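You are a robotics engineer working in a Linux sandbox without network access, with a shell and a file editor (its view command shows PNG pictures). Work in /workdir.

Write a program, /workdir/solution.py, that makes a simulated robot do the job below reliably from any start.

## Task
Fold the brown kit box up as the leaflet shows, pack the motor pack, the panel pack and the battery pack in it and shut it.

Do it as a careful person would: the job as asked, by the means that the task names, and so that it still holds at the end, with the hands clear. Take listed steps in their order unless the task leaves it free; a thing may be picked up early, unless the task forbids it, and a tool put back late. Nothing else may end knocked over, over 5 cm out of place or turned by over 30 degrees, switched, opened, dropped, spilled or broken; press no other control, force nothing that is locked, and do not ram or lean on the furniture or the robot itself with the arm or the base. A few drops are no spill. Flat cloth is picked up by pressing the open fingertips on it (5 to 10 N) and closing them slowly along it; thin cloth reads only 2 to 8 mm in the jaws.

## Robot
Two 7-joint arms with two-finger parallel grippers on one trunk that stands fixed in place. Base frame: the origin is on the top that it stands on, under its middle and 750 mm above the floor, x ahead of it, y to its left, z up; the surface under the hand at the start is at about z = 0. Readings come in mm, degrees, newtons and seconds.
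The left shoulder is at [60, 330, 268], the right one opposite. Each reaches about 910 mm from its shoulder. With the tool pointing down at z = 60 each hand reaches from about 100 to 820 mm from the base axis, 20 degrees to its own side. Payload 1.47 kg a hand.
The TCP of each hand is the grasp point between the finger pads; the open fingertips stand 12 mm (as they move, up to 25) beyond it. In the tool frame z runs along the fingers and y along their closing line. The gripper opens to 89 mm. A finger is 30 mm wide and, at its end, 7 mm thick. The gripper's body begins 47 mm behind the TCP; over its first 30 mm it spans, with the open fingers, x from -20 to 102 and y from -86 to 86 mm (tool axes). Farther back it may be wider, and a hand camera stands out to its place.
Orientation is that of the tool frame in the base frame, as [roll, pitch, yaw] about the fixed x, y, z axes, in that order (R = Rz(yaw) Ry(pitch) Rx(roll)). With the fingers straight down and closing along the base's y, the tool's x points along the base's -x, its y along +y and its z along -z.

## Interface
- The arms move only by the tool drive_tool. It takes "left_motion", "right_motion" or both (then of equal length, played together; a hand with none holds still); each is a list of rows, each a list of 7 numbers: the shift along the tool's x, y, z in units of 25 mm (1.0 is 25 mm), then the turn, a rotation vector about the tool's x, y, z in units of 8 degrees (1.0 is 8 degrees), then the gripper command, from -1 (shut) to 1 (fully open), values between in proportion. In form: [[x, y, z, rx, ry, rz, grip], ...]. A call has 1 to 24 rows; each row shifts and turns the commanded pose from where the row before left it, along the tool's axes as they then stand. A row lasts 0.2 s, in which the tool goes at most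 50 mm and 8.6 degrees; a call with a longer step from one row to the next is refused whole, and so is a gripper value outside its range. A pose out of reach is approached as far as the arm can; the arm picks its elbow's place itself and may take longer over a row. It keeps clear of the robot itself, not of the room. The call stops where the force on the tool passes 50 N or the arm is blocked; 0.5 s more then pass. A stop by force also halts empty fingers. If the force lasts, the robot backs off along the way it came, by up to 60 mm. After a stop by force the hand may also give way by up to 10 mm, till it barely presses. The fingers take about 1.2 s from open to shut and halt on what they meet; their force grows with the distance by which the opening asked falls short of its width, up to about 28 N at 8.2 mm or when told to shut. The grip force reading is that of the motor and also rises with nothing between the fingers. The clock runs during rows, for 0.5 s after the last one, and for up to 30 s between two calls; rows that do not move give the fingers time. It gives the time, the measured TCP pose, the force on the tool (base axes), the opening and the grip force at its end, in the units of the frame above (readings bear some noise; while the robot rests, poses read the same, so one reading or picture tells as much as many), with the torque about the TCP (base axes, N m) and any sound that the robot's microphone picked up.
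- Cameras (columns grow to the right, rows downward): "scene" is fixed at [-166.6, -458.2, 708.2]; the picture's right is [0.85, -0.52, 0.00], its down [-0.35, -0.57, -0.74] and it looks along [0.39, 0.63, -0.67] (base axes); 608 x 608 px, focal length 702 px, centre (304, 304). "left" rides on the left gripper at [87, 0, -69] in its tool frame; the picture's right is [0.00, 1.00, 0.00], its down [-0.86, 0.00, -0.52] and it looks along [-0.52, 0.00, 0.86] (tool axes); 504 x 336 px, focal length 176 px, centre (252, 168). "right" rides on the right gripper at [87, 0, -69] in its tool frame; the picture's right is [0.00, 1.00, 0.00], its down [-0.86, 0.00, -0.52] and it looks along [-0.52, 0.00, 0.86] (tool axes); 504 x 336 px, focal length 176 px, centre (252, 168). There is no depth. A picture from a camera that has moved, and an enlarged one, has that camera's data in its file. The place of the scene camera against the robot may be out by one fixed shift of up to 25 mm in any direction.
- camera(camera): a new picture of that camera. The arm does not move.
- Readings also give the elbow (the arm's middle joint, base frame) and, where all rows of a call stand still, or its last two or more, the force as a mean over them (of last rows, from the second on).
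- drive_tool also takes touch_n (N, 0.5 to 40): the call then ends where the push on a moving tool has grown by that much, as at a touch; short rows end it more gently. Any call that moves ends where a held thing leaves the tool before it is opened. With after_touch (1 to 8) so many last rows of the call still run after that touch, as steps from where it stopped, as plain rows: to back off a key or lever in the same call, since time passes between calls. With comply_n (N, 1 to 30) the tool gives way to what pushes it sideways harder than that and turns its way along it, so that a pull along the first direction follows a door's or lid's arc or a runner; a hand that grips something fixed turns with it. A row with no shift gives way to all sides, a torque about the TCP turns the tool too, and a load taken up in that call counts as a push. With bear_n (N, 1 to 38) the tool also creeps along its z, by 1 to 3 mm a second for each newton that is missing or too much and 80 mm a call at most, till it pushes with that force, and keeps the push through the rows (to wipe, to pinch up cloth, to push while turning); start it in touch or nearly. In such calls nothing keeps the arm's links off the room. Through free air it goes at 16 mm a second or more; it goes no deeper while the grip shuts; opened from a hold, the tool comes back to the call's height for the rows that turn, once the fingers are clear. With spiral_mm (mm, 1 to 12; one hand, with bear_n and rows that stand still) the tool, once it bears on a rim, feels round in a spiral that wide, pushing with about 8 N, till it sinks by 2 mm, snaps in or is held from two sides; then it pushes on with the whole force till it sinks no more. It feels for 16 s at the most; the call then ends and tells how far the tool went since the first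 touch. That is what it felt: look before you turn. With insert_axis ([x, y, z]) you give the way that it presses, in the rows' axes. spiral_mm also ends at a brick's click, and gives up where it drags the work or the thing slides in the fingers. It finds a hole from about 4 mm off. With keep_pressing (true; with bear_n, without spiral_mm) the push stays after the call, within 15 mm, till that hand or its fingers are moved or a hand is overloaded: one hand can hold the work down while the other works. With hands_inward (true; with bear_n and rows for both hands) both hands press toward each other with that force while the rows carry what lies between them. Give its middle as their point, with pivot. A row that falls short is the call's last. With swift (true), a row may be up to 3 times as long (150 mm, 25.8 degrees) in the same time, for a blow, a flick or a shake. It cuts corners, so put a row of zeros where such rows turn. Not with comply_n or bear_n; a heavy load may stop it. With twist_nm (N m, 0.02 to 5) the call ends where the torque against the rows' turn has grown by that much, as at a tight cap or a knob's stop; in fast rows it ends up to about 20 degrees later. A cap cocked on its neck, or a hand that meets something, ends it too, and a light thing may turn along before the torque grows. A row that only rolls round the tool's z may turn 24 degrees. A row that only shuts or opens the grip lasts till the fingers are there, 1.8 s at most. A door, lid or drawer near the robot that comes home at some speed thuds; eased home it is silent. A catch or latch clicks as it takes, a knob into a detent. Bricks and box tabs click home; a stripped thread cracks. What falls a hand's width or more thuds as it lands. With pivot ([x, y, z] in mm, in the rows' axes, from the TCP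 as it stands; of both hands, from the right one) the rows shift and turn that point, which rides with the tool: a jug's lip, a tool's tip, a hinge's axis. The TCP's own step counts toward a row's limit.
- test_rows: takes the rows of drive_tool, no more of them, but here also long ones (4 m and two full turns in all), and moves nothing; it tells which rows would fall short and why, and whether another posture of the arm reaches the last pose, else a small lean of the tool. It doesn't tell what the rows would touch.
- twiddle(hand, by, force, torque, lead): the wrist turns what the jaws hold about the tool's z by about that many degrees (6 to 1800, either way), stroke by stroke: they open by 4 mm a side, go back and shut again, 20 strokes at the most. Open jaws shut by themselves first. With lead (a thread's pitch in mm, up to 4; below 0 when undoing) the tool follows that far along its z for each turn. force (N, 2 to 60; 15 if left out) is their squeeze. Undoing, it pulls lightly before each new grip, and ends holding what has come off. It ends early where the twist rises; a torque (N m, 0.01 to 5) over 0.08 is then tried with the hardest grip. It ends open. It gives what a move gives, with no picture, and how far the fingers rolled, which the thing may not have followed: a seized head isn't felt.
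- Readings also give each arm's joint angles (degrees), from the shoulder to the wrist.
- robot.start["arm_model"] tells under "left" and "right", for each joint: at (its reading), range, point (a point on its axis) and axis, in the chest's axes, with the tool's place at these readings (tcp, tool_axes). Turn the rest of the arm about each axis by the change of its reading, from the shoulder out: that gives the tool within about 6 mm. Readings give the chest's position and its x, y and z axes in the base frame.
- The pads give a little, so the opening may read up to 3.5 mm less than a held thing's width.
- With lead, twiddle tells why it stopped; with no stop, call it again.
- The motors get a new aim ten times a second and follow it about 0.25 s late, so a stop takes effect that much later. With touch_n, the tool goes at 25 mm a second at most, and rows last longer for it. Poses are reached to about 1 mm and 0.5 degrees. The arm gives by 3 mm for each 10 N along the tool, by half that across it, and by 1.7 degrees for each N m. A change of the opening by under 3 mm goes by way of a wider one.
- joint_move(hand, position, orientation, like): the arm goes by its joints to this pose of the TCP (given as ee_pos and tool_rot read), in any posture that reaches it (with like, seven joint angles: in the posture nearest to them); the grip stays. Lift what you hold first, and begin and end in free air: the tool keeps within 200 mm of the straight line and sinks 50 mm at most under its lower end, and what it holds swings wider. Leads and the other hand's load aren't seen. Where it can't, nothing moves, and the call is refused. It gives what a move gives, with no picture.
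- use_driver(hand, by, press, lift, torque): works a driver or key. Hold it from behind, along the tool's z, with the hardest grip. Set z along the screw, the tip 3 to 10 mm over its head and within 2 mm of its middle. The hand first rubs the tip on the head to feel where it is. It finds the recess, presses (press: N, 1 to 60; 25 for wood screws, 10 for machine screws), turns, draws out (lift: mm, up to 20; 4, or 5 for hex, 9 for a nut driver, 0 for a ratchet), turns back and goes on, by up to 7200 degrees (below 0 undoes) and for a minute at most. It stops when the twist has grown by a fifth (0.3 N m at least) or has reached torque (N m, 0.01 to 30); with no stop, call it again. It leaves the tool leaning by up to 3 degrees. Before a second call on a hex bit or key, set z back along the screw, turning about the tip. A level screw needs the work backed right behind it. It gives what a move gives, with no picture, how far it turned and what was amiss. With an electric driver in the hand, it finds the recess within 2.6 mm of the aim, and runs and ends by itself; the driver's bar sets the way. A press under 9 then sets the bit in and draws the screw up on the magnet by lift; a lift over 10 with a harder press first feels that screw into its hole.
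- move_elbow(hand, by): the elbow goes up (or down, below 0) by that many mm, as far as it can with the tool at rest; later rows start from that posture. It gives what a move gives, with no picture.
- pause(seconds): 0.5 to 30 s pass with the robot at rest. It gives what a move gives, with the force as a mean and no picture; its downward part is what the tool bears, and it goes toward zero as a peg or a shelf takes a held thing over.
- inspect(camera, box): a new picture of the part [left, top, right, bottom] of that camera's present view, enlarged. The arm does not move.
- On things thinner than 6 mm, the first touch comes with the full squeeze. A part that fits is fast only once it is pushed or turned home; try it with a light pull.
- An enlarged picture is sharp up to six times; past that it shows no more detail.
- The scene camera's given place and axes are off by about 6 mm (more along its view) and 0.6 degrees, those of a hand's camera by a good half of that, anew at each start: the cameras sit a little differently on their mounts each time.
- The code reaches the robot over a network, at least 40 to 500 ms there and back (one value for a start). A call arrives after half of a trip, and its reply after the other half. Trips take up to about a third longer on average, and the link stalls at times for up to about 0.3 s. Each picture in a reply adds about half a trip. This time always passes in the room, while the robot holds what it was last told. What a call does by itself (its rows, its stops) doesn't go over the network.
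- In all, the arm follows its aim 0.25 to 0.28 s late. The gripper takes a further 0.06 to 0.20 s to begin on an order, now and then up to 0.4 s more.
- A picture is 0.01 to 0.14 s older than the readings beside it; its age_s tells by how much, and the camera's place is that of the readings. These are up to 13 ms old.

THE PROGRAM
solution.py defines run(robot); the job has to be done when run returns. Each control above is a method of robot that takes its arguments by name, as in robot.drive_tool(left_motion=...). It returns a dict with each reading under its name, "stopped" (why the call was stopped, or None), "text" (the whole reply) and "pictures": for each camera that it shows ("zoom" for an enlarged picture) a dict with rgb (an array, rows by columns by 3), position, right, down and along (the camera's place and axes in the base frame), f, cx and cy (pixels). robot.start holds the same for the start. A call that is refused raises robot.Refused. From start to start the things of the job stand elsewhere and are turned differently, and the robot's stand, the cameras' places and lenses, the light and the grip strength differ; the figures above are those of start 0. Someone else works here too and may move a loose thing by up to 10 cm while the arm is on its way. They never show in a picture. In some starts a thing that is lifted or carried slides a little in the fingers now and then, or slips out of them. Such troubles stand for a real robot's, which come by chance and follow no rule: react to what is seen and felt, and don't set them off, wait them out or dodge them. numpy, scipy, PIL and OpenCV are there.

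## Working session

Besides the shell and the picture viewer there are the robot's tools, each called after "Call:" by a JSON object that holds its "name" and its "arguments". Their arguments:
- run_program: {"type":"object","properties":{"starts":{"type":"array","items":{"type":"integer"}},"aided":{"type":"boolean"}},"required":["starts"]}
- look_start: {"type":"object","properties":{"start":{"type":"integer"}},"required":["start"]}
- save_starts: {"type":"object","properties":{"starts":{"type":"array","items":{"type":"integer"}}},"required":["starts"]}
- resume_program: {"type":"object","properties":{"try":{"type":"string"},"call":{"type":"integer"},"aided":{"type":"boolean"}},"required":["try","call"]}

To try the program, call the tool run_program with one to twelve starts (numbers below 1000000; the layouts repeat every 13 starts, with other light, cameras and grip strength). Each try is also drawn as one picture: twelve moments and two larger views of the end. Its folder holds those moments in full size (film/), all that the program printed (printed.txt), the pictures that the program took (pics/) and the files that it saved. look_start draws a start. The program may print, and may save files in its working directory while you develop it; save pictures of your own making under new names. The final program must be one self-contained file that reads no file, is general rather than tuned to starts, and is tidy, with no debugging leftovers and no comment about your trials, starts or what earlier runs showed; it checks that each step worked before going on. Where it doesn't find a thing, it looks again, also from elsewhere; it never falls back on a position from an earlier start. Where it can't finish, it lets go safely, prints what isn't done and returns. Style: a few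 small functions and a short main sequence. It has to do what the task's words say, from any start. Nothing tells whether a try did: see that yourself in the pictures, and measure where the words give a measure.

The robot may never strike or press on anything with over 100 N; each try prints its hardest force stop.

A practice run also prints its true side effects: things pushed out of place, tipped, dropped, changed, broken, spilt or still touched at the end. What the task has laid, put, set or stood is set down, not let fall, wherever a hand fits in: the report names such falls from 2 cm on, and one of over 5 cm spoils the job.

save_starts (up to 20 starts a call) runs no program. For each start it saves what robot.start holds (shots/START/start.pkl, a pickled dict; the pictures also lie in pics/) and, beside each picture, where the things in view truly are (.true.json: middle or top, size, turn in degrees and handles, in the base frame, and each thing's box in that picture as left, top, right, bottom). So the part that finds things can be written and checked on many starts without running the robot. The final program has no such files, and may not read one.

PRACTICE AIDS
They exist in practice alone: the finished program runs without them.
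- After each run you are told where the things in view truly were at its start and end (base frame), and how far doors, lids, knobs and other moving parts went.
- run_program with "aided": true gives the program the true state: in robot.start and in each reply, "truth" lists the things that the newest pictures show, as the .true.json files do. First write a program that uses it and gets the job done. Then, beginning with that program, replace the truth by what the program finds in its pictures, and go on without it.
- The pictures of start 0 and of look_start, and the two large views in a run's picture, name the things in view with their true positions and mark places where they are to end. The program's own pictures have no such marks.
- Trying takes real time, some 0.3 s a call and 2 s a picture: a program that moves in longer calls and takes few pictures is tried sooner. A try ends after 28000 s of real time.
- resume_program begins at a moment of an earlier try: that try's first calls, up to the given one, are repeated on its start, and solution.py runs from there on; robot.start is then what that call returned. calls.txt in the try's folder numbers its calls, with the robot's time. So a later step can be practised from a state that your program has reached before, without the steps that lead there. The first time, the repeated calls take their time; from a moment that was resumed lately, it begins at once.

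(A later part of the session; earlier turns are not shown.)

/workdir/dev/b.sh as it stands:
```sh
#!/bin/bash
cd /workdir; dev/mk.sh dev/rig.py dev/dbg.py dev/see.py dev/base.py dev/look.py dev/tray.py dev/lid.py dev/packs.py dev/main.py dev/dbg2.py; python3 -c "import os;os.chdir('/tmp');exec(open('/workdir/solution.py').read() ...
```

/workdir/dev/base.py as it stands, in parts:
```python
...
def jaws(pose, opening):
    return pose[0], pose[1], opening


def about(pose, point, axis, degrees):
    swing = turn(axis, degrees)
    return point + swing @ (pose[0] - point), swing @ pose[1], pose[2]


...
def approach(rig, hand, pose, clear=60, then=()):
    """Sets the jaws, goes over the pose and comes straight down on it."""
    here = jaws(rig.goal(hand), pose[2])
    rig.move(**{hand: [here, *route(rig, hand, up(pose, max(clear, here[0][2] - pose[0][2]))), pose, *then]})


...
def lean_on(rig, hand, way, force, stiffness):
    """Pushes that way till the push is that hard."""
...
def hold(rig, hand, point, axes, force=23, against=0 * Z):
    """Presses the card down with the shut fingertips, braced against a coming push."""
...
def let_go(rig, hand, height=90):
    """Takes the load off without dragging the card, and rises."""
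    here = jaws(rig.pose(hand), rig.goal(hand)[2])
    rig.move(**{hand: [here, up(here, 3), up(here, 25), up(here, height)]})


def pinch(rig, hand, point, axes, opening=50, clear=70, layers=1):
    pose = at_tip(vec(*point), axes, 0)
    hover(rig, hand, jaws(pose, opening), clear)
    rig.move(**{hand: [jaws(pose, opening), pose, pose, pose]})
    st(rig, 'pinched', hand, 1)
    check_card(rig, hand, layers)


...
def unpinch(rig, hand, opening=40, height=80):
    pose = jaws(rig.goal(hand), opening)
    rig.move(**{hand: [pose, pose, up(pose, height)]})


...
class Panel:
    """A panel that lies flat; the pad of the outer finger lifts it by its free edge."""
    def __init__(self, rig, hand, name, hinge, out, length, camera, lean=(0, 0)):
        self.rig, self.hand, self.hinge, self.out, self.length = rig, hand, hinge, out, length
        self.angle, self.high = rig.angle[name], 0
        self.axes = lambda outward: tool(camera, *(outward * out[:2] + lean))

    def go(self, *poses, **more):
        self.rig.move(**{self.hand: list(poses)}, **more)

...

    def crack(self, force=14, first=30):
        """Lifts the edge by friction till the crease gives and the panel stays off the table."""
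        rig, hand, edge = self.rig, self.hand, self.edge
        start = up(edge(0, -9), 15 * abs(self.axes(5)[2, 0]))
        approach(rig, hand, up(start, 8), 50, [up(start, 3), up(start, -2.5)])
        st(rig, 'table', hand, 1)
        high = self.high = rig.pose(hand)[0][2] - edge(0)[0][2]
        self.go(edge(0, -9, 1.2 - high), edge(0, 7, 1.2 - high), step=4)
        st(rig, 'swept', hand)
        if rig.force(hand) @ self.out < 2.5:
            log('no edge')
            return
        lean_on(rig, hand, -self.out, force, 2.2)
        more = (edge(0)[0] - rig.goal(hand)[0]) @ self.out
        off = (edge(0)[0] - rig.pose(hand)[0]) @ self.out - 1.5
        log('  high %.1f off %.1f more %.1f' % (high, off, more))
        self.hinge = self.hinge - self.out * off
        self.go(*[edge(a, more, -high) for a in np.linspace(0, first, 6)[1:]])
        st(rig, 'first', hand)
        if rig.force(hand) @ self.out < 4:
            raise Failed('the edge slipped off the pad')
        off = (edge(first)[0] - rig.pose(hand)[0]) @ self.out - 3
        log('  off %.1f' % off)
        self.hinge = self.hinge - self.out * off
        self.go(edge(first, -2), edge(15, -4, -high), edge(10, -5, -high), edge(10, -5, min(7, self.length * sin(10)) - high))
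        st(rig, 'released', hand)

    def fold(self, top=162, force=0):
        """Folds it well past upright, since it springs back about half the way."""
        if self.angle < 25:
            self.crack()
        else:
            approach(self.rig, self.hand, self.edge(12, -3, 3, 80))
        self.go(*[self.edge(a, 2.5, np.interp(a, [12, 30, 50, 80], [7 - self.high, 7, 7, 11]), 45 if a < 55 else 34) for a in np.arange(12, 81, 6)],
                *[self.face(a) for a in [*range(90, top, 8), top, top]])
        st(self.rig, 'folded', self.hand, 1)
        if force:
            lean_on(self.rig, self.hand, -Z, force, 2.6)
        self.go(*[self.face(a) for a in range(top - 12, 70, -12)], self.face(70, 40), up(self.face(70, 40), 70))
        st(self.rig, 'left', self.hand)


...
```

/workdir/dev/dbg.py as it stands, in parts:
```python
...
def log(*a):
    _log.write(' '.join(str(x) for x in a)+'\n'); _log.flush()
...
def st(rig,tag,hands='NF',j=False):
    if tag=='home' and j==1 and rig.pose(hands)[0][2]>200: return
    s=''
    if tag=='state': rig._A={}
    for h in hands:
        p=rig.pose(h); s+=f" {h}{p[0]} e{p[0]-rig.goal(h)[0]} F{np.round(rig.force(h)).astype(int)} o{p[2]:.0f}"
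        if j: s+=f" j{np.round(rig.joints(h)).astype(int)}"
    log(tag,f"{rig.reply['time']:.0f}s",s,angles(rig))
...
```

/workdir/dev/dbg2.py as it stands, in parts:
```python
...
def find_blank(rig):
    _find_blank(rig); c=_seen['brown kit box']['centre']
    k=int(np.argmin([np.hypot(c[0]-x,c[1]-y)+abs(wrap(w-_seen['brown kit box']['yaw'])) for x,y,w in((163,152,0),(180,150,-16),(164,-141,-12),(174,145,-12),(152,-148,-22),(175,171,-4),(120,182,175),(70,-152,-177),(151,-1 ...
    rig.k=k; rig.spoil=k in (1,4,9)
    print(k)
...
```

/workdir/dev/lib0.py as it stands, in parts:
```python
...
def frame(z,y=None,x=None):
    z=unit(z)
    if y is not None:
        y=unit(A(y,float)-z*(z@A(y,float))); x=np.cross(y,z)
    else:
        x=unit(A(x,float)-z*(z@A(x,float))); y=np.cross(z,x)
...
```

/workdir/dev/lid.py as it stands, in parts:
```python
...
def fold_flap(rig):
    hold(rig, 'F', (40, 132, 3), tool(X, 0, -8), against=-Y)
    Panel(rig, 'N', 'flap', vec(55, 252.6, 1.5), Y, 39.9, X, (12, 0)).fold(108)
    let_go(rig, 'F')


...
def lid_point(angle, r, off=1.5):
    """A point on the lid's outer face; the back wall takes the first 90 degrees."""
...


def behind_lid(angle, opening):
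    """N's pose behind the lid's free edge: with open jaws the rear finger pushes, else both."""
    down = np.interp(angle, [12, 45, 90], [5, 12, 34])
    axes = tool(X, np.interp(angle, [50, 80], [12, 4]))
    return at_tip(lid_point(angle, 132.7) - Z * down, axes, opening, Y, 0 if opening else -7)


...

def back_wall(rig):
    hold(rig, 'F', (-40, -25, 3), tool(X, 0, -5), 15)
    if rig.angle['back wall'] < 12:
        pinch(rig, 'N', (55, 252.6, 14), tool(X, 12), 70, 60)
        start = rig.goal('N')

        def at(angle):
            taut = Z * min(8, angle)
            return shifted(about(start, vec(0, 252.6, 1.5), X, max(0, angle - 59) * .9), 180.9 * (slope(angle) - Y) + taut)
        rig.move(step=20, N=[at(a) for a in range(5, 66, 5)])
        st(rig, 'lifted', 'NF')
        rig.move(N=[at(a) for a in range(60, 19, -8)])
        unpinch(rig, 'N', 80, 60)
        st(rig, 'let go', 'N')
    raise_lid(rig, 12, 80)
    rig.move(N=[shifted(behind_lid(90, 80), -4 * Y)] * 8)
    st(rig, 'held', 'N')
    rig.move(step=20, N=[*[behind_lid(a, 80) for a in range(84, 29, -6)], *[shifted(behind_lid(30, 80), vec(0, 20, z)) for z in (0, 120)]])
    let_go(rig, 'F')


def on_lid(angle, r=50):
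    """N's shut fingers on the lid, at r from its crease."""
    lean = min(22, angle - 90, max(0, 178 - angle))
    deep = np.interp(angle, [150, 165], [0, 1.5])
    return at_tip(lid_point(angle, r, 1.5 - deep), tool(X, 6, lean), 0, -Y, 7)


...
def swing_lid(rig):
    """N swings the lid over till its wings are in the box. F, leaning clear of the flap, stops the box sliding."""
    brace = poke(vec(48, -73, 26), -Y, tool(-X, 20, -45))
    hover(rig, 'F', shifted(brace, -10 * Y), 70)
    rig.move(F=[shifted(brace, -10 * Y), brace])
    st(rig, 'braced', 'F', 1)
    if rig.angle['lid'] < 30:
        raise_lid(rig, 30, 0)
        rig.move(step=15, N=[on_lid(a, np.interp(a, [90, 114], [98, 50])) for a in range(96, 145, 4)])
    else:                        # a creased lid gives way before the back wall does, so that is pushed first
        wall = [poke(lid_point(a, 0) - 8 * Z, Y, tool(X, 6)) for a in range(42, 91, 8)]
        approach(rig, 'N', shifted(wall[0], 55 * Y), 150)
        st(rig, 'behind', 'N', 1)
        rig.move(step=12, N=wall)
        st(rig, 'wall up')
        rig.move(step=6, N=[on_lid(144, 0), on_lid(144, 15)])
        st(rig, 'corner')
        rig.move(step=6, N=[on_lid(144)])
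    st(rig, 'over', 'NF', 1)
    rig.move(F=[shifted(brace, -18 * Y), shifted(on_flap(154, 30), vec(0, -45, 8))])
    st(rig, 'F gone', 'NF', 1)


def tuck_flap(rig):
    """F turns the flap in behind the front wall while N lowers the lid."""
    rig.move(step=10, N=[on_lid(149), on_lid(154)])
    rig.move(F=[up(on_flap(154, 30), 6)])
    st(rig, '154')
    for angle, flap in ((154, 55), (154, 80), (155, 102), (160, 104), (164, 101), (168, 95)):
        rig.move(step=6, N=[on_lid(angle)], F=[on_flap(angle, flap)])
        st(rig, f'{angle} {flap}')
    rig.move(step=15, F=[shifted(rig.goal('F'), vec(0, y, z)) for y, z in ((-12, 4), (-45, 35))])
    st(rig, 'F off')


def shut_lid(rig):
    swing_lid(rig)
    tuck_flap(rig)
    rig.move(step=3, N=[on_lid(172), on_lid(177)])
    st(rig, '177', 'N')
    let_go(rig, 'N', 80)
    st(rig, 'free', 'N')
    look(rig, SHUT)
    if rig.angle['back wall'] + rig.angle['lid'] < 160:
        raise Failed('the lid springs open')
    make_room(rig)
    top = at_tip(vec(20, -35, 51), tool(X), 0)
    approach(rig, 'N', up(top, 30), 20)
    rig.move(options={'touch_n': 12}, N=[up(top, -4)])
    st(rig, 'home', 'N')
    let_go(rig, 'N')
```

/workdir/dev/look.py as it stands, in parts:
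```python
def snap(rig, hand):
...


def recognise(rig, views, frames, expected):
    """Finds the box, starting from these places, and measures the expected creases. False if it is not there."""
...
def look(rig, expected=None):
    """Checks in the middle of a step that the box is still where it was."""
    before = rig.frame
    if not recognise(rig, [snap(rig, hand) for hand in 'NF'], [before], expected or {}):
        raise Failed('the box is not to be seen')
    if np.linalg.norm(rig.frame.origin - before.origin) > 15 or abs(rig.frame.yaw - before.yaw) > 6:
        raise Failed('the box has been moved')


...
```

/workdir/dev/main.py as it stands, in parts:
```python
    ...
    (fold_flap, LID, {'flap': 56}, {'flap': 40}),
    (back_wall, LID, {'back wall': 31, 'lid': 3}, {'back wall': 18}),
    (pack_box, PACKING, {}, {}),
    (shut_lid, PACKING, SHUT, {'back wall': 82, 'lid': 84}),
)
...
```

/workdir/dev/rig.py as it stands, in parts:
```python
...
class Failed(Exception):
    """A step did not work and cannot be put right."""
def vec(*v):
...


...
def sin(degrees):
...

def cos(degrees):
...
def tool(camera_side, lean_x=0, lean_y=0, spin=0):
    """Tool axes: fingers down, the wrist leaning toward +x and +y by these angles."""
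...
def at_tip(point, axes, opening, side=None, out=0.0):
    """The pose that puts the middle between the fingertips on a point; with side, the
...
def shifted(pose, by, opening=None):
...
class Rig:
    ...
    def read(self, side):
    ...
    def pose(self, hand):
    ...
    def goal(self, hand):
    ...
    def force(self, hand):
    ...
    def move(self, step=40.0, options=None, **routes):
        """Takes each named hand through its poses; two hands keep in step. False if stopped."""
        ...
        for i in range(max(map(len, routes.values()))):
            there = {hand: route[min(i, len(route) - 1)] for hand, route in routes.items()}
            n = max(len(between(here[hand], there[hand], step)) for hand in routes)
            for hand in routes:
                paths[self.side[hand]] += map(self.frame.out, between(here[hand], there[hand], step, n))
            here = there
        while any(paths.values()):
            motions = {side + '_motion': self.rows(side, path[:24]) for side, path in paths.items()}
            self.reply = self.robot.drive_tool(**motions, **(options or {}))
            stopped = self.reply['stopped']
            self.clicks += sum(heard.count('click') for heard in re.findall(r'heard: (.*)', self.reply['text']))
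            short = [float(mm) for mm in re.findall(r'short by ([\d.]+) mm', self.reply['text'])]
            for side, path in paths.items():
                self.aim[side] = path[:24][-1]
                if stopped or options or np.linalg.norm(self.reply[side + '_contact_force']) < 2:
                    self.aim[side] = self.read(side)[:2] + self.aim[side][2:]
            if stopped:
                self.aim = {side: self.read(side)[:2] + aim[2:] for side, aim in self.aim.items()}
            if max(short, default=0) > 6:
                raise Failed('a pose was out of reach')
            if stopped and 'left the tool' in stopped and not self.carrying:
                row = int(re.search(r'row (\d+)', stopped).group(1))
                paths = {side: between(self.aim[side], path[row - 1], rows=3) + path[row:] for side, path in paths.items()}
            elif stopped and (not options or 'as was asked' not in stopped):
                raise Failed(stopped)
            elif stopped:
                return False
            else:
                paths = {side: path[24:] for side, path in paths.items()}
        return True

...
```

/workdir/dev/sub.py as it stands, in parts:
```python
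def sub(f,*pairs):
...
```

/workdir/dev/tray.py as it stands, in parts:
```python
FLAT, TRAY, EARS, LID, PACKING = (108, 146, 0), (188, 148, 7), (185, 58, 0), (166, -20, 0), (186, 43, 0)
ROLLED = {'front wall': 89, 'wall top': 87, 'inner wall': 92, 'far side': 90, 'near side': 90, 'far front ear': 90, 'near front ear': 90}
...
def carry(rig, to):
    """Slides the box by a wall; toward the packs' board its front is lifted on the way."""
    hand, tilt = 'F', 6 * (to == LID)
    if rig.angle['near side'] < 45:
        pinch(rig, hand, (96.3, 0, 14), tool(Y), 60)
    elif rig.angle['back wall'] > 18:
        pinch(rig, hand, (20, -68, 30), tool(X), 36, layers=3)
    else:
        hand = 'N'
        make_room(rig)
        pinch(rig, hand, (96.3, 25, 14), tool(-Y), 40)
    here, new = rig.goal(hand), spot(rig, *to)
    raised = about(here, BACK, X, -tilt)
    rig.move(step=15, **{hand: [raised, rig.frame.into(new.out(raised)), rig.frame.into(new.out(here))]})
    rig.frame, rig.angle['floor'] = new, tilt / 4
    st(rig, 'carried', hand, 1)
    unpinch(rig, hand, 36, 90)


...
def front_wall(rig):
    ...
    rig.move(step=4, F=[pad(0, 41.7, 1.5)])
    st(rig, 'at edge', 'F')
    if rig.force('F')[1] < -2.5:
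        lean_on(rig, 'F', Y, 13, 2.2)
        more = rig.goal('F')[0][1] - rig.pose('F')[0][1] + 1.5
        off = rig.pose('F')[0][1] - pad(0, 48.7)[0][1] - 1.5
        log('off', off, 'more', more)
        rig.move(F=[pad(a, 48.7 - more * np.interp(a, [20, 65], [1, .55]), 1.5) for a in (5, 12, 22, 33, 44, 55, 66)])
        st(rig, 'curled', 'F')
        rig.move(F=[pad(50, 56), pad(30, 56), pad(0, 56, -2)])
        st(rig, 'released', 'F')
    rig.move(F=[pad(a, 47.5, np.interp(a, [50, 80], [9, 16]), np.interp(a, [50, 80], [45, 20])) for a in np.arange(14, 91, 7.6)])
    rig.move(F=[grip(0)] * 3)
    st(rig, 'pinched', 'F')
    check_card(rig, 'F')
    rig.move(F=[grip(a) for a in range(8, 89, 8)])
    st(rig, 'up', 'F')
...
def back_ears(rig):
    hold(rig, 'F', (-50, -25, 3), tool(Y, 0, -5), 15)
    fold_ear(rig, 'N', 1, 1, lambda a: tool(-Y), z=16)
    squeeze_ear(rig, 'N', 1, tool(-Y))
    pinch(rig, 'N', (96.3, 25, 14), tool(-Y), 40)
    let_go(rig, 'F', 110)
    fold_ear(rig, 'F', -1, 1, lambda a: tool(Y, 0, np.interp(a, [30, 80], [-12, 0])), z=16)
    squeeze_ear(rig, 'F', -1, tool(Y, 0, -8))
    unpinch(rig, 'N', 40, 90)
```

View /tmp/m.png

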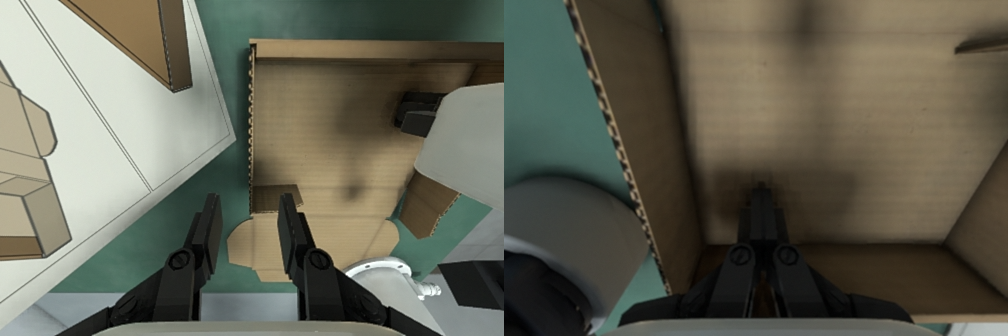

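```bash
cd /workdir; python3 - <<'E'
exec(open('dev/sub.py').read())
s=open('dev/base.py').read()
a=s.index('    def crack('); b=s.index('    def fold(')
s=s[:a]+'''    def catch(self):
        """Presses the pad against the edge, just over the table. Gives how far it aims past the edge; 0 if there is none."""
        rig, hand, edge = self.rig, self.hand, self.edge
        corner = 15 * abs(self.axes(5)[2, 0])
        approach(rig, hand, edge(0, -8, -corner - 8), 50, [edge(0, -8, -corner - 3), edge(0, -8, 2 - corner)])
        st(rig, 'table', hand, 1)
        self.high = max(rig.pose(hand)[0][2] - edge(0)[0][2], corner - 0.4)
        for down in (0, 1):
            self.go(edge(0, -8, down - self.high), edge(0, 7, down - self.high), step=4)
            st(rig, 'swept', hand)
            if rig.force(hand) @ self.out > 2.5 + down:
                lean_on(rig, hand, -self.out, 14.5, 2.2)
                self.settle(0, 1.5)
                log('  high %.1f off %.1f more %.1f' % (self.high, self.off, (edge(0)[0] - rig.goal(hand)[0]) @ self.out))
                return (edge(0)[0] - rig.goal(hand)[0]) @ self.out
            log('no edge')
            self.go(edge(0, 5, -self.high - 5), edge(0, -8, -self.high - 5))
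        return 0

    def settle(self, angle, give):
        """Corrects the crease's place by where the pad has met the edge."""
        self.off = (self.edge(angle)[0] - self.rig.pose(self.hand)[0]) @ self.out - give
        self.hinge = self.hinge - self.out * self.off

    def crack(self, past):
        """Lifts the edge by friction till the crease gives and the panel stays off the table."""
        edge, high = self.edge, self.high
        for angles in (range(6, 31, 6), (36, 42)):
            self.go(*[edge(a, past, -high) for a in angles])
            st(self.rig, 'first', self.hand)
            if self.rig.force(self.hand) @ self.out < 4:
                raise Failed('the edge slipped off the pad')
            if (edge(angles[-1])[0] - self.rig.pose(self.hand)[0]) @ self.out > 1:
                break
        self.settle(angles[-1], 3)
        log('  off %.1f' % self.off)
        self.go(edge(angles[-1], -2), edge(15, -4, -high), edge(10, -5, -high), edge(10, -5, min(7, self.length * sin(10)) - high))
        st(self.rig, 'released', self.hand)

'''+s[b:]
open('dev/base.py','w').write(s)
sub('base.py','''        if self.angle < 25:
            self.crack()
        else:
            approach(self.rig, self.hand, self.edge(12, -3, 3, 80))
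''','''        if self.angle > 25:
            approach(self.rig, self.hand, self.edge(12, -3, 3, 80))
        elif past := self.catch():
            self.crack(past)
''',"self.angle, self.high = rig.angle[name], 0","self.angle, self.high, self.off = rig.angle[name], 0, 0")
s=open('dev/tray.py').read()
a=s.index('    off = 0\n'); b=s.index("        st(rig, 'curled'")
s=s[:a]+'''    inner = Panel(rig, 'F', 'inner wall', vec(55, -126.3, 1.5), -Y, 48.7, -X)
    past = inner.catch()

    def edge(angle, r, wall=0):
        slope = lambda a: vec(0, -cos(a), sin(a))
        return vec(55, inner.off - 71.5, 1.5) + 47.8 * slope(wall) + 7 * slope((angle + wall) / 2) + r * slope(angle)

    def pad(angle, r, down=0, opening=45):
        return at_tip(edge(angle, r) - Z * down, tool(-X, 0, -5), opening, -Y)

    def grip(wall, opening=0):
        return jaws(at_tip(edge(90, 24, wall), tool(-X), 0), opening)
    if past:
        rig.move(F=[pad(a, 48.7 - past * np.interp(a, [20, 65], [1, .55]), 1.5) for a in (5, 12, 22, 33, 44, 55, 66)])
'''+s[b:]
s=s.replace("(96.3, 25, 14), tool(-Y), 40)","(96.3, 38, 14), tool(-Y), 34)").replace("unpinch(rig, 'N', 40, 90)","unpinch(rig, 'N', 34, 90)").replace("(166, -20, 0), (186, 43, 0)","(162, -20, 0), (186, 56, -2)")
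open('dev/tray.py','w').write(s)
sub('rig.py','''            self.reply = self.robot.drive_tool(**motions, **(options or {}))
''','''            wanted = {side: paths.get(side, [aim] * max(map(len, paths.values()))) for side, aim in self.aim.items()}
            self.reply = self.robot.drive_tool(**motions, **(options or {}))
''',"+ path[row:] for side, path in paths.items()}","+ path[row:] for side, path in wanted.items()}")
sub('look.py','''    before = rig.frame
    if not recognise(rig, [snap(rig, hand) for hand in 'NF'], [before], expected or {}):
        raise Failed('the box is not to be seen')
    if np.linalg.norm(rig.frame.origin - before.origin) > 15 or abs(rig.frame.yaw - before.yaw) > 6:
        raise Failed('the box has been moved')
''','''    frame, angle = rig.frame, dict(rig.angle)
    found = recognise(rig, [snap(rig, hand) for hand in 'NF'], [frame], expected or {})
    if not found or np.linalg.norm(rig.frame.origin - frame.origin) > 15 or abs(rig.frame.yaw - frame.yaw) > 6:
        rig.frame, rig.angle = frame, angle
        raise Failed('the box is not where it was')
''')
s=open('dev/lid.py').read()
a=s.index('def behind_lid('); b=s.index('def on_lid(')
s=s[:a]+'''def back_wall(rig):
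    """Lifts the lid by its flap till the back wall stands against the ears, and lets it spring back."""
    def at(angle):
        grip = about(at_tip(vec(58, 252.6, 14), tool(X, 12), 0), vec(0, 252.6, 1.5), X, max(0, angle - 59) / 2)
        return shifted(grip, 180.9 * (slope(angle) - Y) + Z * np.clip(angle - first, 0, 8))
    first = int(max(0, rig.angle['back wall'] + 0.73 * rig.angle['lid']))
    if first > 24:
        return
    hold(rig, 'F', (-40, -25, 3), tool(X, 0, -5), 15)
    pinch(rig, 'N', vec(58, 71.7, 14) + 180.9 * slope(first), tool(X, 12), 70, 60)
    rig.move(step=20, N=[at(a) for a in [*range(first + 5, 96, 5), *[96] * 8]])
    st(rig, 'lifted', 'NF')
    rig.move(N=[at(a) for a in range(92, 35, -8)])
    unpinch(rig, 'N', 50, 60)
    st(rig, 'let go', 'N')
    let_go(rig, 'F')


def behind_lid(angle):
    """N's shut fingers behind the lid's free edge."""
    down = np.interp(angle, [30, 45, 90], [9, 12, 34])
    return at_tip(lid_point(angle, 132.7) - Z * down, tool(X, np.interp(angle, [50, 80], [12, 4])), 0, -Y, 7)


'''+s[b:]
a=s.index("    if rig.angle['lid'] < 30:"); b=s.index("    st(rig, 'over'")
s=s[:a]+'''    if rig.angle['lid'] < 30:
        first = int(np.clip(rig.angle['back wall'] - 6, 15, 30))
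        approach(rig, 'N', shifted(behind_lid(first), Y * 20), 70)
        st(rig, 'behind', 'N', 1)
        rig.move(step=15, N=[behind_lid(a) for a in [*range(first, 90, 6), 90]])
        st(rig, 'upright')
        rig.move(step=15, N=[on_lid(a, np.interp(a, [90, 114], [98, 50])) for a in range(96, 145, 4)])
    else:                        # a creased lid gives way before the back wall does, unless it is pushed low down
        approach(rig, 'N', at_tip(vec(50, 165, 57), tool(X, 6), 0), 150)
        st(rig, 'behind', 'N', 1)
        rig.move(step=8, N=[on_lid(140, 15)])
        st(rig, 'wall up')
        rig.move(step=6, N=[on_lid(144)])
    rig.angle.update({'back wall': 51, 'lid': 42})
'''+s[b:]
s=s[:s.index("    rig.move(step=3, N=[on_lid(172)")]+'''    rig.move(step=3, N=[on_lid(172), on_lid(178)])
    st(rig, '177', 'N')
    let_go(rig, 'N')
'''
s=s.replace("(155, 102), (160, 104), (164, 101), (168, 95)","(155, 106), (160, 108), (164, 105), (167, 99)").replace("vec(55, 252.6, 1.5), Y, 39.9","vec(58, 252.6, 1.5), Y, 39.9")
open('dev/lid.py','w').write(s)
sub('main.py',"{'back wall': 31, 'lid': 3}","{'back wall': 33, 'lid': 3, 'flap': 52}","{'back wall': 82, 'lid': 84}","{'back wall': 78, 'lid': 80}")
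sub('dbg2.py','k in (1,4,9)','k in (1,9)')
E
dev/b.sh; sed -n '/^def front_wall/,/^def roll/p' dev/tray.py | tail -18
```

```text
        return jaws(at_tip(edge(90, 24, wall), tool(-X), 0), opening)
    if past:
        rig.move(F=[pad(a, 48.7 - past * np.interp(a, [20, 65], [1, .55]), 1.5) for a in (5, 12, 22, 33, 44, 55, 66)])
        st(rig, 'curled', 'F')
        rig.move(F=[pad(50, 56), pad(30, 56), pad(0, 56, -2)])
        st(rig, 'released', 'F')
    rig.move(F=[pad(a, 47.5, np.interp(a, [50, 80], [9, 16]), np.interp(a, [50, 80], [45, 20])) for a in np.arange(14, 91, 7.6)])
    rig.move(F=[grip(0)] * 3)
    st(rig, 'pinched', 'F')
    check_card(rig, 'F')
    rig.move(F=[grip(a) for a in range(8, 89, 8)])
    st(rig, 'up', 'F')
    rig.move(F=[grip(75), grip(60), grip(60, 40), shifted(grip(60, 40), vec(0, -15, 70))])
    st(rig, 'back', 'F')
    let_go(rig, 'N')


def roll_wall(rig):
```

```bash
cd /workdir && wc -l dev/*.py solution.py && cat dev/dbg2.py && cat dev/b.sh
```

```text
   250 dev/base.py
    35 dev/cheat.py
    24 dev/data.py
    54 dev/dbg.py
    31 dev/dbg2.py
    22 dev/e1.py
    23 dev/e2.py
    29 dev/fam.py
    64 dev/fold.py
    24 dev/kin.py
    28 dev/lay.py
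    79 dev/lib0.py
   110 dev/lid.py
   117 dev/look.py
    15 dev/m.py
    54 dev/main.py
    30 dev/maps.py
    84 dev/packs.py
    24 dev/place.py
     6 dev/pp.py
     2 dev/r.py
    26 dev/reach.py
   170 dev/rig.py
    34 dev/s0.py
    29 dev/s1.py
    29 dev/s2.py
    59 dev/s3.py
    24 dev/s4.py
    22 dev/s5.py
    40 dev/s6.py
   217 dev/see.py
    18 dev/sols.py
     5 dev/sub.py
    27 dev/t0.py
   199 dev/tray.py
    16 dev/u.py
    12 dev/x1.py
    21 dev/x2.py
     5 dev/x3.py
  1286 solution.py
  3344 total


_snap,_recognise,_find_pack=snap,recognise,find_pack
def snap(rig,hand):
    v=_snap(rig,hand); record(rig,'snap',{rig.side[hand]:v.picture},angle={k:float(a) for k,a in rig.angle.items()},frame=[*map(float,rig.frame.origin[:2]),float(rig.frame.yaw)]); return v
def short(n): return (''.join(x[0] for x in n.split()) if ' ' in n else n)+('g' if 'wing' in n else '')
def recognise(rig,views,frames,expected):
    import inspect
    old=rig.frame; ok=_recognise(rig,views,frames,expected); f=rig.frame; s=''; A={}; by=inspect.stack()[1].function
    if 'brown kit box' in _seen:
        t=_seen['brown kit box']; e=f.axes.T@(f.origin-t['centre']); dy=wrap(f.yaw-t['yaw']+(180 if f.mirror<0 else 0))
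        s=f"err{e[:2]} {dy:.1f}"+(' BIGERR' if (np.hypot(*e[:2])>3.5 or abs(dy)>1.5) and by!='find_blank' else ''); A=true_angles(rig,_seen)
    log('  see',by,ok,s,'moved',(old.axes.T@(f.origin-old.origin))[:2],' '.join(f"{short(n)}={rig.angle[n]:.0f}/{A.get(n,0):.0f}" for n in expected))
    return ok
def find_pack(rig,name):
    p=_find_pack(rig,name); s=''
    if p is not None and name in _seen:
        t=_seen[name]; c=rig.frame.axes.T@(vec(*t['centre'])-rig.frame.origin)
        s=f"err{p.bottom+Z*p.size[2]/2-c} {(azimuth(rig.frame.axes@p.along)-t['yaw']+90)%180-90:.0f} tilt {t['tilt']}"
    log('  pack',name,p and p.bottom,p and (round(azimuth(p.along)),p.size[2]),s); return p

_find_blank=find_blank
def find_blank(rig):
    _find_blank(rig); c=_seen['brown kit box']['centre']
    k=int(np.argmin([np.hypot(c[0]-x,c[1]-y)+abs(wrap(w-_seen['brown kit box']['yaw'])) for x,y,w in((163,152,0),(180,150,-16),(164,-141,-12),(174,145,-12),(152,-148,-22),(175,171,-4),(120,182,175),(70,-152,-177),(151,-144,-176),(195,-161,161),(73,-180,-172),(158,107,7),(99,-163,20))]))
    rig.k=k; rig.spoil=k in (1,9)
    print(k)
_tuck=tuck_flap
def tuck_flap(rig):
    if not rig.spoil: return _tuck(rig)
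    rig.spoil=False; log('SPOILT'); rig.move(step=6,N=[on_lid(a) for a in range(148,169,4)]); st(rig,'spoilt')
#!/bin/bash
cd /workdir; dev/mk.sh dev/rig.py dev/dbg.py dev/see.py dev/base.py dev/look.py dev/tray.py dev/lid.py dev/packs.py dev/main.py dev/dbg2.py; python3 -c "import os;os.chdir('/tmp');exec(open('/workdir/solution.py').read())"
```

Call:
{"name": "run_program", "arguments": {"starts": [65,66,67,68,69,70,71,72,74,75,76,77], "aided": true}}

```text
start 65: the program ran to its end; ended at 1122 s after 602 calls; force stops 0; side effects: none; picture: runs/068_start65/film.png
truly, at the start (base frame, mm): brown kit box middle [163.0, 152.0, 2.0], turned 0.0 degrees; motor pack middle [318.0, -121.0, 22.0], turned 127.0 degrees; brown kit box inside top [163.0, 154.0, 3.0], turned 0.0 degrees; panel pack middle [252.0, -162.0, 17.0], turned 118.0 degrees; battery pack middle [186.0, -203.0, 18.0], turned 130.0 degrees; box leaflet middle [420.0, 187.0, 133.0], turned -88.0 degrees; brown kit box right side middle [284.0, 153.0, 2.0], turned to 0.0 degrees (shut 90.0, open 0.0); brown kit box right front ear middle [284.0, 56.0, 2.0], turned to -0.0 degrees (shut 90.0, open 0.0); pack board middle [252.0, -162.0, 4.0], turned 122.0 degrees; brown kit box right back ear middle [283.0, 248.0, 2.0], turned to 0.0 degrees (shut 90.0, open 0.0); brown kit box front wall middle [164.0, 57.0, 2.0], turned to -0.0 degrees (shut 90.0, open 0.0); brown kit box wall top middle [164.0, 29.0, 2.0], turned to -0.0 degrees (shut 90.0, open 0.0); brown kit box right lid wing middle [272.0, 342.0, 2.0], turned to 0.0 degrees (shut 90.0, open 0.0); brown kit box back wall middle [162.0, 248.0, 2.0], turned to -0.0 degrees (shut 90.0, open 0.0); brown kit box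 inner wall middle [164.0, 2.0, 2.0], turned to 0.0 degrees (shut 90.0, open 0.0); brown kit box lid middle [162.0, 339.0, 2.0], turned to 0.0 degrees (shut 90.0, open 0.0)
truly, at the end (base frame, mm): brown kit box middle [186.0, 70.0, 2.0], turned 0.0 degrees; motor pack middle [145.0, 35.0, 17.0], turned 0.0 degrees; brown kit box inside top [186.0, 71.0, 3.0], turned 0.0 degrees; panel pack middle [226.0, 62.0, 12.0], turned 0.0 degrees; battery pack middle [144.0, 95.0, 13.0], turned 1.0 degrees; brown kit box lid flap middle [186.0, 126.0, 182.0], turned to 29.6 degrees (shut 90.0, open 0.0); brown kit box lid middle [186.0, 155.0, 104.0], turned to 52.5 degrees (shut 90.0, open 0.0); brown kit box right lid wing middle [277.0, 137.0, 102.0], turned to 92.6 degrees (shut 90.0, open 0.0); brown kit box left lid wing middle [95.0, 137.0, 102.0], turned to 93.3 degrees (shut 90.0, open 0.0); brown kit box wall top middle [186.0, 1.0, 50.0], turned to 78.3 degrees (shut 90.0, open 0.0); brown kit box inner wall middle [186.0, 5.0, 27.0], turned to 100.7 degrees (shut 90.0, open 0.0); brown kit box front wall middle [186.0, -2.0, 26.0], turned to 89.5 degrees (shut 90.0, open 0.0); brown kit box right side middle [282.0, 70.0, 26.0], turned to 89.5 degrees (shut 90.0, open 0.0); brown kit box left side middle [89.0, 70.0, 26.0], turned to 88.9 degrees (shut 90.0, open 0.0); brown kit box right back ear middle [255.0, 138.0, 26.0], turned to 89.4 degrees (shut 90.0, open 0.0); brown kit box left back ear middle [116.0, 139.0, 26.0], turned to 88.3 degrees (shut 90.0, open 0.0)
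truly, parts that move: brown kit box right side turns from 90 (shut) to 0 (open) degrees: 0 at the start, 0 to 146.8 on the way, 89.5 at the end; brown kit box right front ear turns from 90 (shut) to 0 (open) degrees: -0 at the start, -26.7 to 145.7 on the way, 89.6 at the end; brown kit box right back ear turns from 90 (shut) to 0 (open) degrees: 0 at the start, -26.6 to 172 on the way, 89.4 at the end; brown kit box front wall turns from 90 (shut) to 0 (open) degrees: -0 at the start, -0.2 to 90.7 on the way, 89.5 at the end; brown kit box wall top turns from 90 (shut) to 0 (open) degrees: -0 at the start, -1.5 to 84.1 on the way, 78.3 at the end; brown kit box right lid wing turns from 90 (shut) to 0 (open) degrees: 0 at the start, 0 to 172 on the way, 92.6 at the end; brown kit box back wall turns from 90 (shut) to 0 (open) degrees: -0 at the start, -1 to 90.7 on the way, 51.4 at the end; brown kit box inner wall turns from 90 (shut) to 0 (open) degrees: 0 at the start, 0 to 124.6 on the way, 100.7 at the end
0
Stopped: shut_lid did not work. Not done: shut lid

start 66: the program ran to its end; ended at 1025 s after 581 calls; force stops 0; side effects: none; picture: runs/068_start66/film.png
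truly, at the start (base frame, mm): brown kit box middle [180.0, 150.0, 2.0], turned -16.0 degrees; motor pack middle [270.0, -349.0, 22.0], turned 22.0 degrees; panel pack middle [247.0, -274.0, 17.0], turned 13.0 degrees; battery pack middle [223.0, -200.0, 18.0], turned 25.0 degrees; box leaflet middle [515.0, -29.0, 133.0], turned -108.0 degrees; pack board middle [247.0, -274.0, 4.0], turned 17.0 degrees; brown kit box right front ear middle [268.0, 23.0, 2.0], turned to -0.0 degrees (shut 90.0, open 0.0); brown kit box right side middle [296.0, 117.0, 2.0], turned to 0.0 degrees (shut 90.0, open 0.0); brown kit box right back ear middle [322.0, 208.0, 2.0], turned to 0.0 degrees (shut 90.0, open 0.0); brown kit box front wall middle [153.0, 58.0, 2.0], turned to -0.0 degrees (shut 90.0, open 0.0); brown kit box right lid wing middle [339.0, 301.0, 2.0], turned to 0.0 degrees (shut 90.0, open 0.0)
truly, at the end (base frame, mm): brown kit box middle [184.0, 69.0, 2.0], turned 0.0 degrees; motor pack middle [146.0, 42.0, 17.0], turned 1.0 degrees; brown kit box inside top [184.0, 71.0, 3.0], turned 0.0 degrees; panel pack middle [228.0, 63.0, 12.0], turned 1.0 degrees; battery pack middle [145.0, 94.0, 13.0], turned 1.0 degrees; brown kit box lid flap middle [184.0, 127.0, 183.0], turned to 30.3 degrees (shut 90.0, open 0.0); brown kit box lid middle [184.0, 155.0, 104.0], turned to 51.8 degrees (shut 90.0, open 0.0); brown kit box right lid wing middle [276.0, 137.0, 103.0], turned to 92.1 degrees (shut 90.0, open 0.0); brown kit box left lid wing middle [93.0, 137.0, 103.0], turned to 93.3 degrees (shut 90.0, open 0.0); brown kit box wall top middle [184.0, 0.0, 50.0], turned to 86.4 degrees (shut 90.0, open 0.0); brown kit box inner wall middle [184.0, 4.0,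 26.0], turned to 92.8 degrees (shut 90.0, open 0.0); brown kit box front wall middle [184.0, -3.0, 26.0], turned to 89.4 degrees (shut 90.0, open 0.0); brown kit box right side middle [281.0, 69.0, 26.0], turned to 89.7 degrees (shut 90.0, open 0.0); brown kit box left side middle [87.0, 69.0, 26.0], turned to 89.0 degrees (shut 90.0, open 0.0); brown kit box right back ear middle [254.0, 138.0, 26.0], turned to 89.5 degrees (shut 90.0, open 0.0); brown kit box left back ear middle [114.0, 138.0, 26.0], turned to 88.1 degrees (shut 90.0, open 0.0)
truly, parts that move: brown kit box right front ear turns from 90 (shut) to 0 (open) degrees: -0 at the start, -25.1 to 149.5 on the way, 89.6 at the end; brown kit box right side turns from 90 (shut) to 0 (open) degrees: 0 at the start, 0 to 146.5 on the way, 89.7 at the end; brown kit box right back ear turns from 90 (shut) to 0 (open) degrees: 0 at the start, -25.1 to 172 on the way, 89.5 at the end; brown kit box front wall turns from 90 (shut) to 0 (open) degrees: -0 at the start, -0.2 to 90.6 on the way, 89.4 at the end; brown kit box right lid wing turns from 90 (shut) to 0 (open) degrees: 0 at the start, 0 to 172 on the way, 92.1 at the end; brown kit box lid turns from 90 (shut) to 0 (open) degrees: 0 at the start, -0.3 to 87.4 on the way, 51.8 at the end; brown kit box lid flap turns from 90 (shut) to 0 (open) degrees: 0 at the start, 0 to 112.4 on the way, 30.3 at the end; brown kit box back wall turns from 90 (shut) to 0 (open) degrees: -0 at the start, -0.2 to 90.6 on the way, 71.8 at the end
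1
Stopped: shut_lid did not work. Not done: shut lid

start 67: the program ran to its end; ended at 948 s after 629 calls; force stops 0; side effects: none; picture: runs/068_start67/film.png
truly, at the start (base frame, mm): brown kit box middle [164.0, -141.0, 2.0], turned -12.0 degrees; motor pack middle [84.0, -575.0, 22.0], turned -52.0 degrees; brown kit box inside top [164.0, -139.0, 3.0], turned -12.0 degrees; panel pack middle [149.0, -532.0, 17.0], turned -61.0 degrees; battery pack middle [215.0, -490.0, 18.0], turned -49.0 degrees; box leaflet middle [462.0, -191.0, 133.0], turned -106.0 degrees; brown kit box right lid wing middle [309.0, 23.0, 2.0], turned to 0.0 degrees (shut 90.0, open 0.0); pack board middle [149.0, -532.0, 4.0], turned -57.0 degrees; brown kit box right back ear middle [301.0, -71.0, 2.0], turned to 0.0 degrees (shut 90.0, open 0.0); yellow t-shirt middle [101.0, -1023.0, 36.0]; brown kit box right side middle [282.0, -165.0, 2.0], turned to 0.0 degrees (shut 90.0, open 0.0); brown kit box lid middle [201.0, 42.0, 2.0], turned to 0.0 degrees (shut 90.0, open 0.0); brown kit box lid flap middle [218.0, 126.0, 2.0], turned to 0.0 degrees (shut 90.0, open 0.0); brown kit box back wall middle [183.0, -47.0, 2.0], turned to -0.0 degrees (shut 90.0, open 0.0); blue tray middle [195.0, -1035.0, 20.0], turned -90.0 degrees
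truly, at the end (base frame, mm): brown kit box middle [183.0, 80.0, 2.0], turned 2.0 degrees; motor pack middle [142.0, 50.0, 17.0], turned 3.0 degrees; brown kit box inside top [183.0, 82.0, 3.0], turned 2.0 degrees; panel pack middle [223.0, 75.0, 12.0], turned 3.0 degrees; battery pack middle [140.0, 102.0, 13.0], turned 3.0 degrees; brown kit box lid flap middle [181.0, 138.0, 183.0], turned to 31.3 degrees (shut 90.0, open 0.0); brown kit box lid middle [180.0, 167.0, 104.0], turned to 51.7 degrees (shut 90.0, open 0.0); brown kit box left lid wing middle [89.0, 145.0, 103.0], turned to 91.3 degrees (shut 90.0, open 0.0); brown kit box right lid wing middle [271.0, 152.0, 103.0], turned to 93.1 degrees (shut 90.0, open 0.0); brown kit box wall top middle [186.0, 12.0, 50.0], turned to 84.6 degrees (shut 90.0, open 0.0); brown kit box inner wall middle [186.0, 16.0, 27.0], turned to 94.5 degrees (shut 90.0, open 0.0); brown kit box front wall middle [186.0, 9.0, 26.0], turned to 89.4 degrees (shut 90.0, open 0.0); brown kit box left side middle [86.0, 76.0, 26.0], turned to 88.9 degrees (shut 90.0, open 0.0); brown kit box right side middle [280.0, 84.0, 26.0], turned to 89.7 degrees (shut 90.0, open 0.0); brown kit box left back ear middle [110.0, 147.0, 26.0], turned to 88.1 degrees (shut 90.0, open 0.0); brown kit box right back ear middle [250.0, 152.0, 26.0], turned to 89.3 degrees (shut 90.0, open 0.0)
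truly, parts that move: brown kit box right lid wing turns from 90 (shut) to 0 (open) degrees: 0 at the start, 0 to 172 on the way, 93.1 at the end; brown kit box right back ear turns from 90 (shut) to 0 (open) degrees: 0 at the start, -24.7 to 172 on the way, 89.3 at the end; brown kit box right side turns from 90 (shut) to 0 (open) degrees: 0 at the start, 0 to 146.3 on the way, 89.7 at the end; brown kit box lid turns from 90 (shut) to 0 (open) degrees: 0 at the start, -0.7 to 87.8 on the way, 51.7 at the end; brown kit box lid flap turns from 90 (shut) to 0 (open) degrees: 0 at the start, 0 to 113 on the way, 31.3 at the end; brown kit box back wall turns from 90 (shut) to 0 (open) degrees: -0 at the start, -0.3 to 90.6 on the way, 71.4 at the end; brown kit box right front ear turns from 90 (shut) to 0 (open) degrees: -0 at the start, -24.8 to 147.2 on the way, 89.6 at the end; brown kit box inner wall turns from 90 (shut) to 0 (open) degrees: 0 at the start, 0 to 109.6 on the way, 94.5 at the end
2
Stopped: shut_lid did not work. Not done: shut lid

start 68: the program ran to its end; ended at 1086 s after 589 calls; force stops 0; side effects: none; picture: runs/068_start68/film.png
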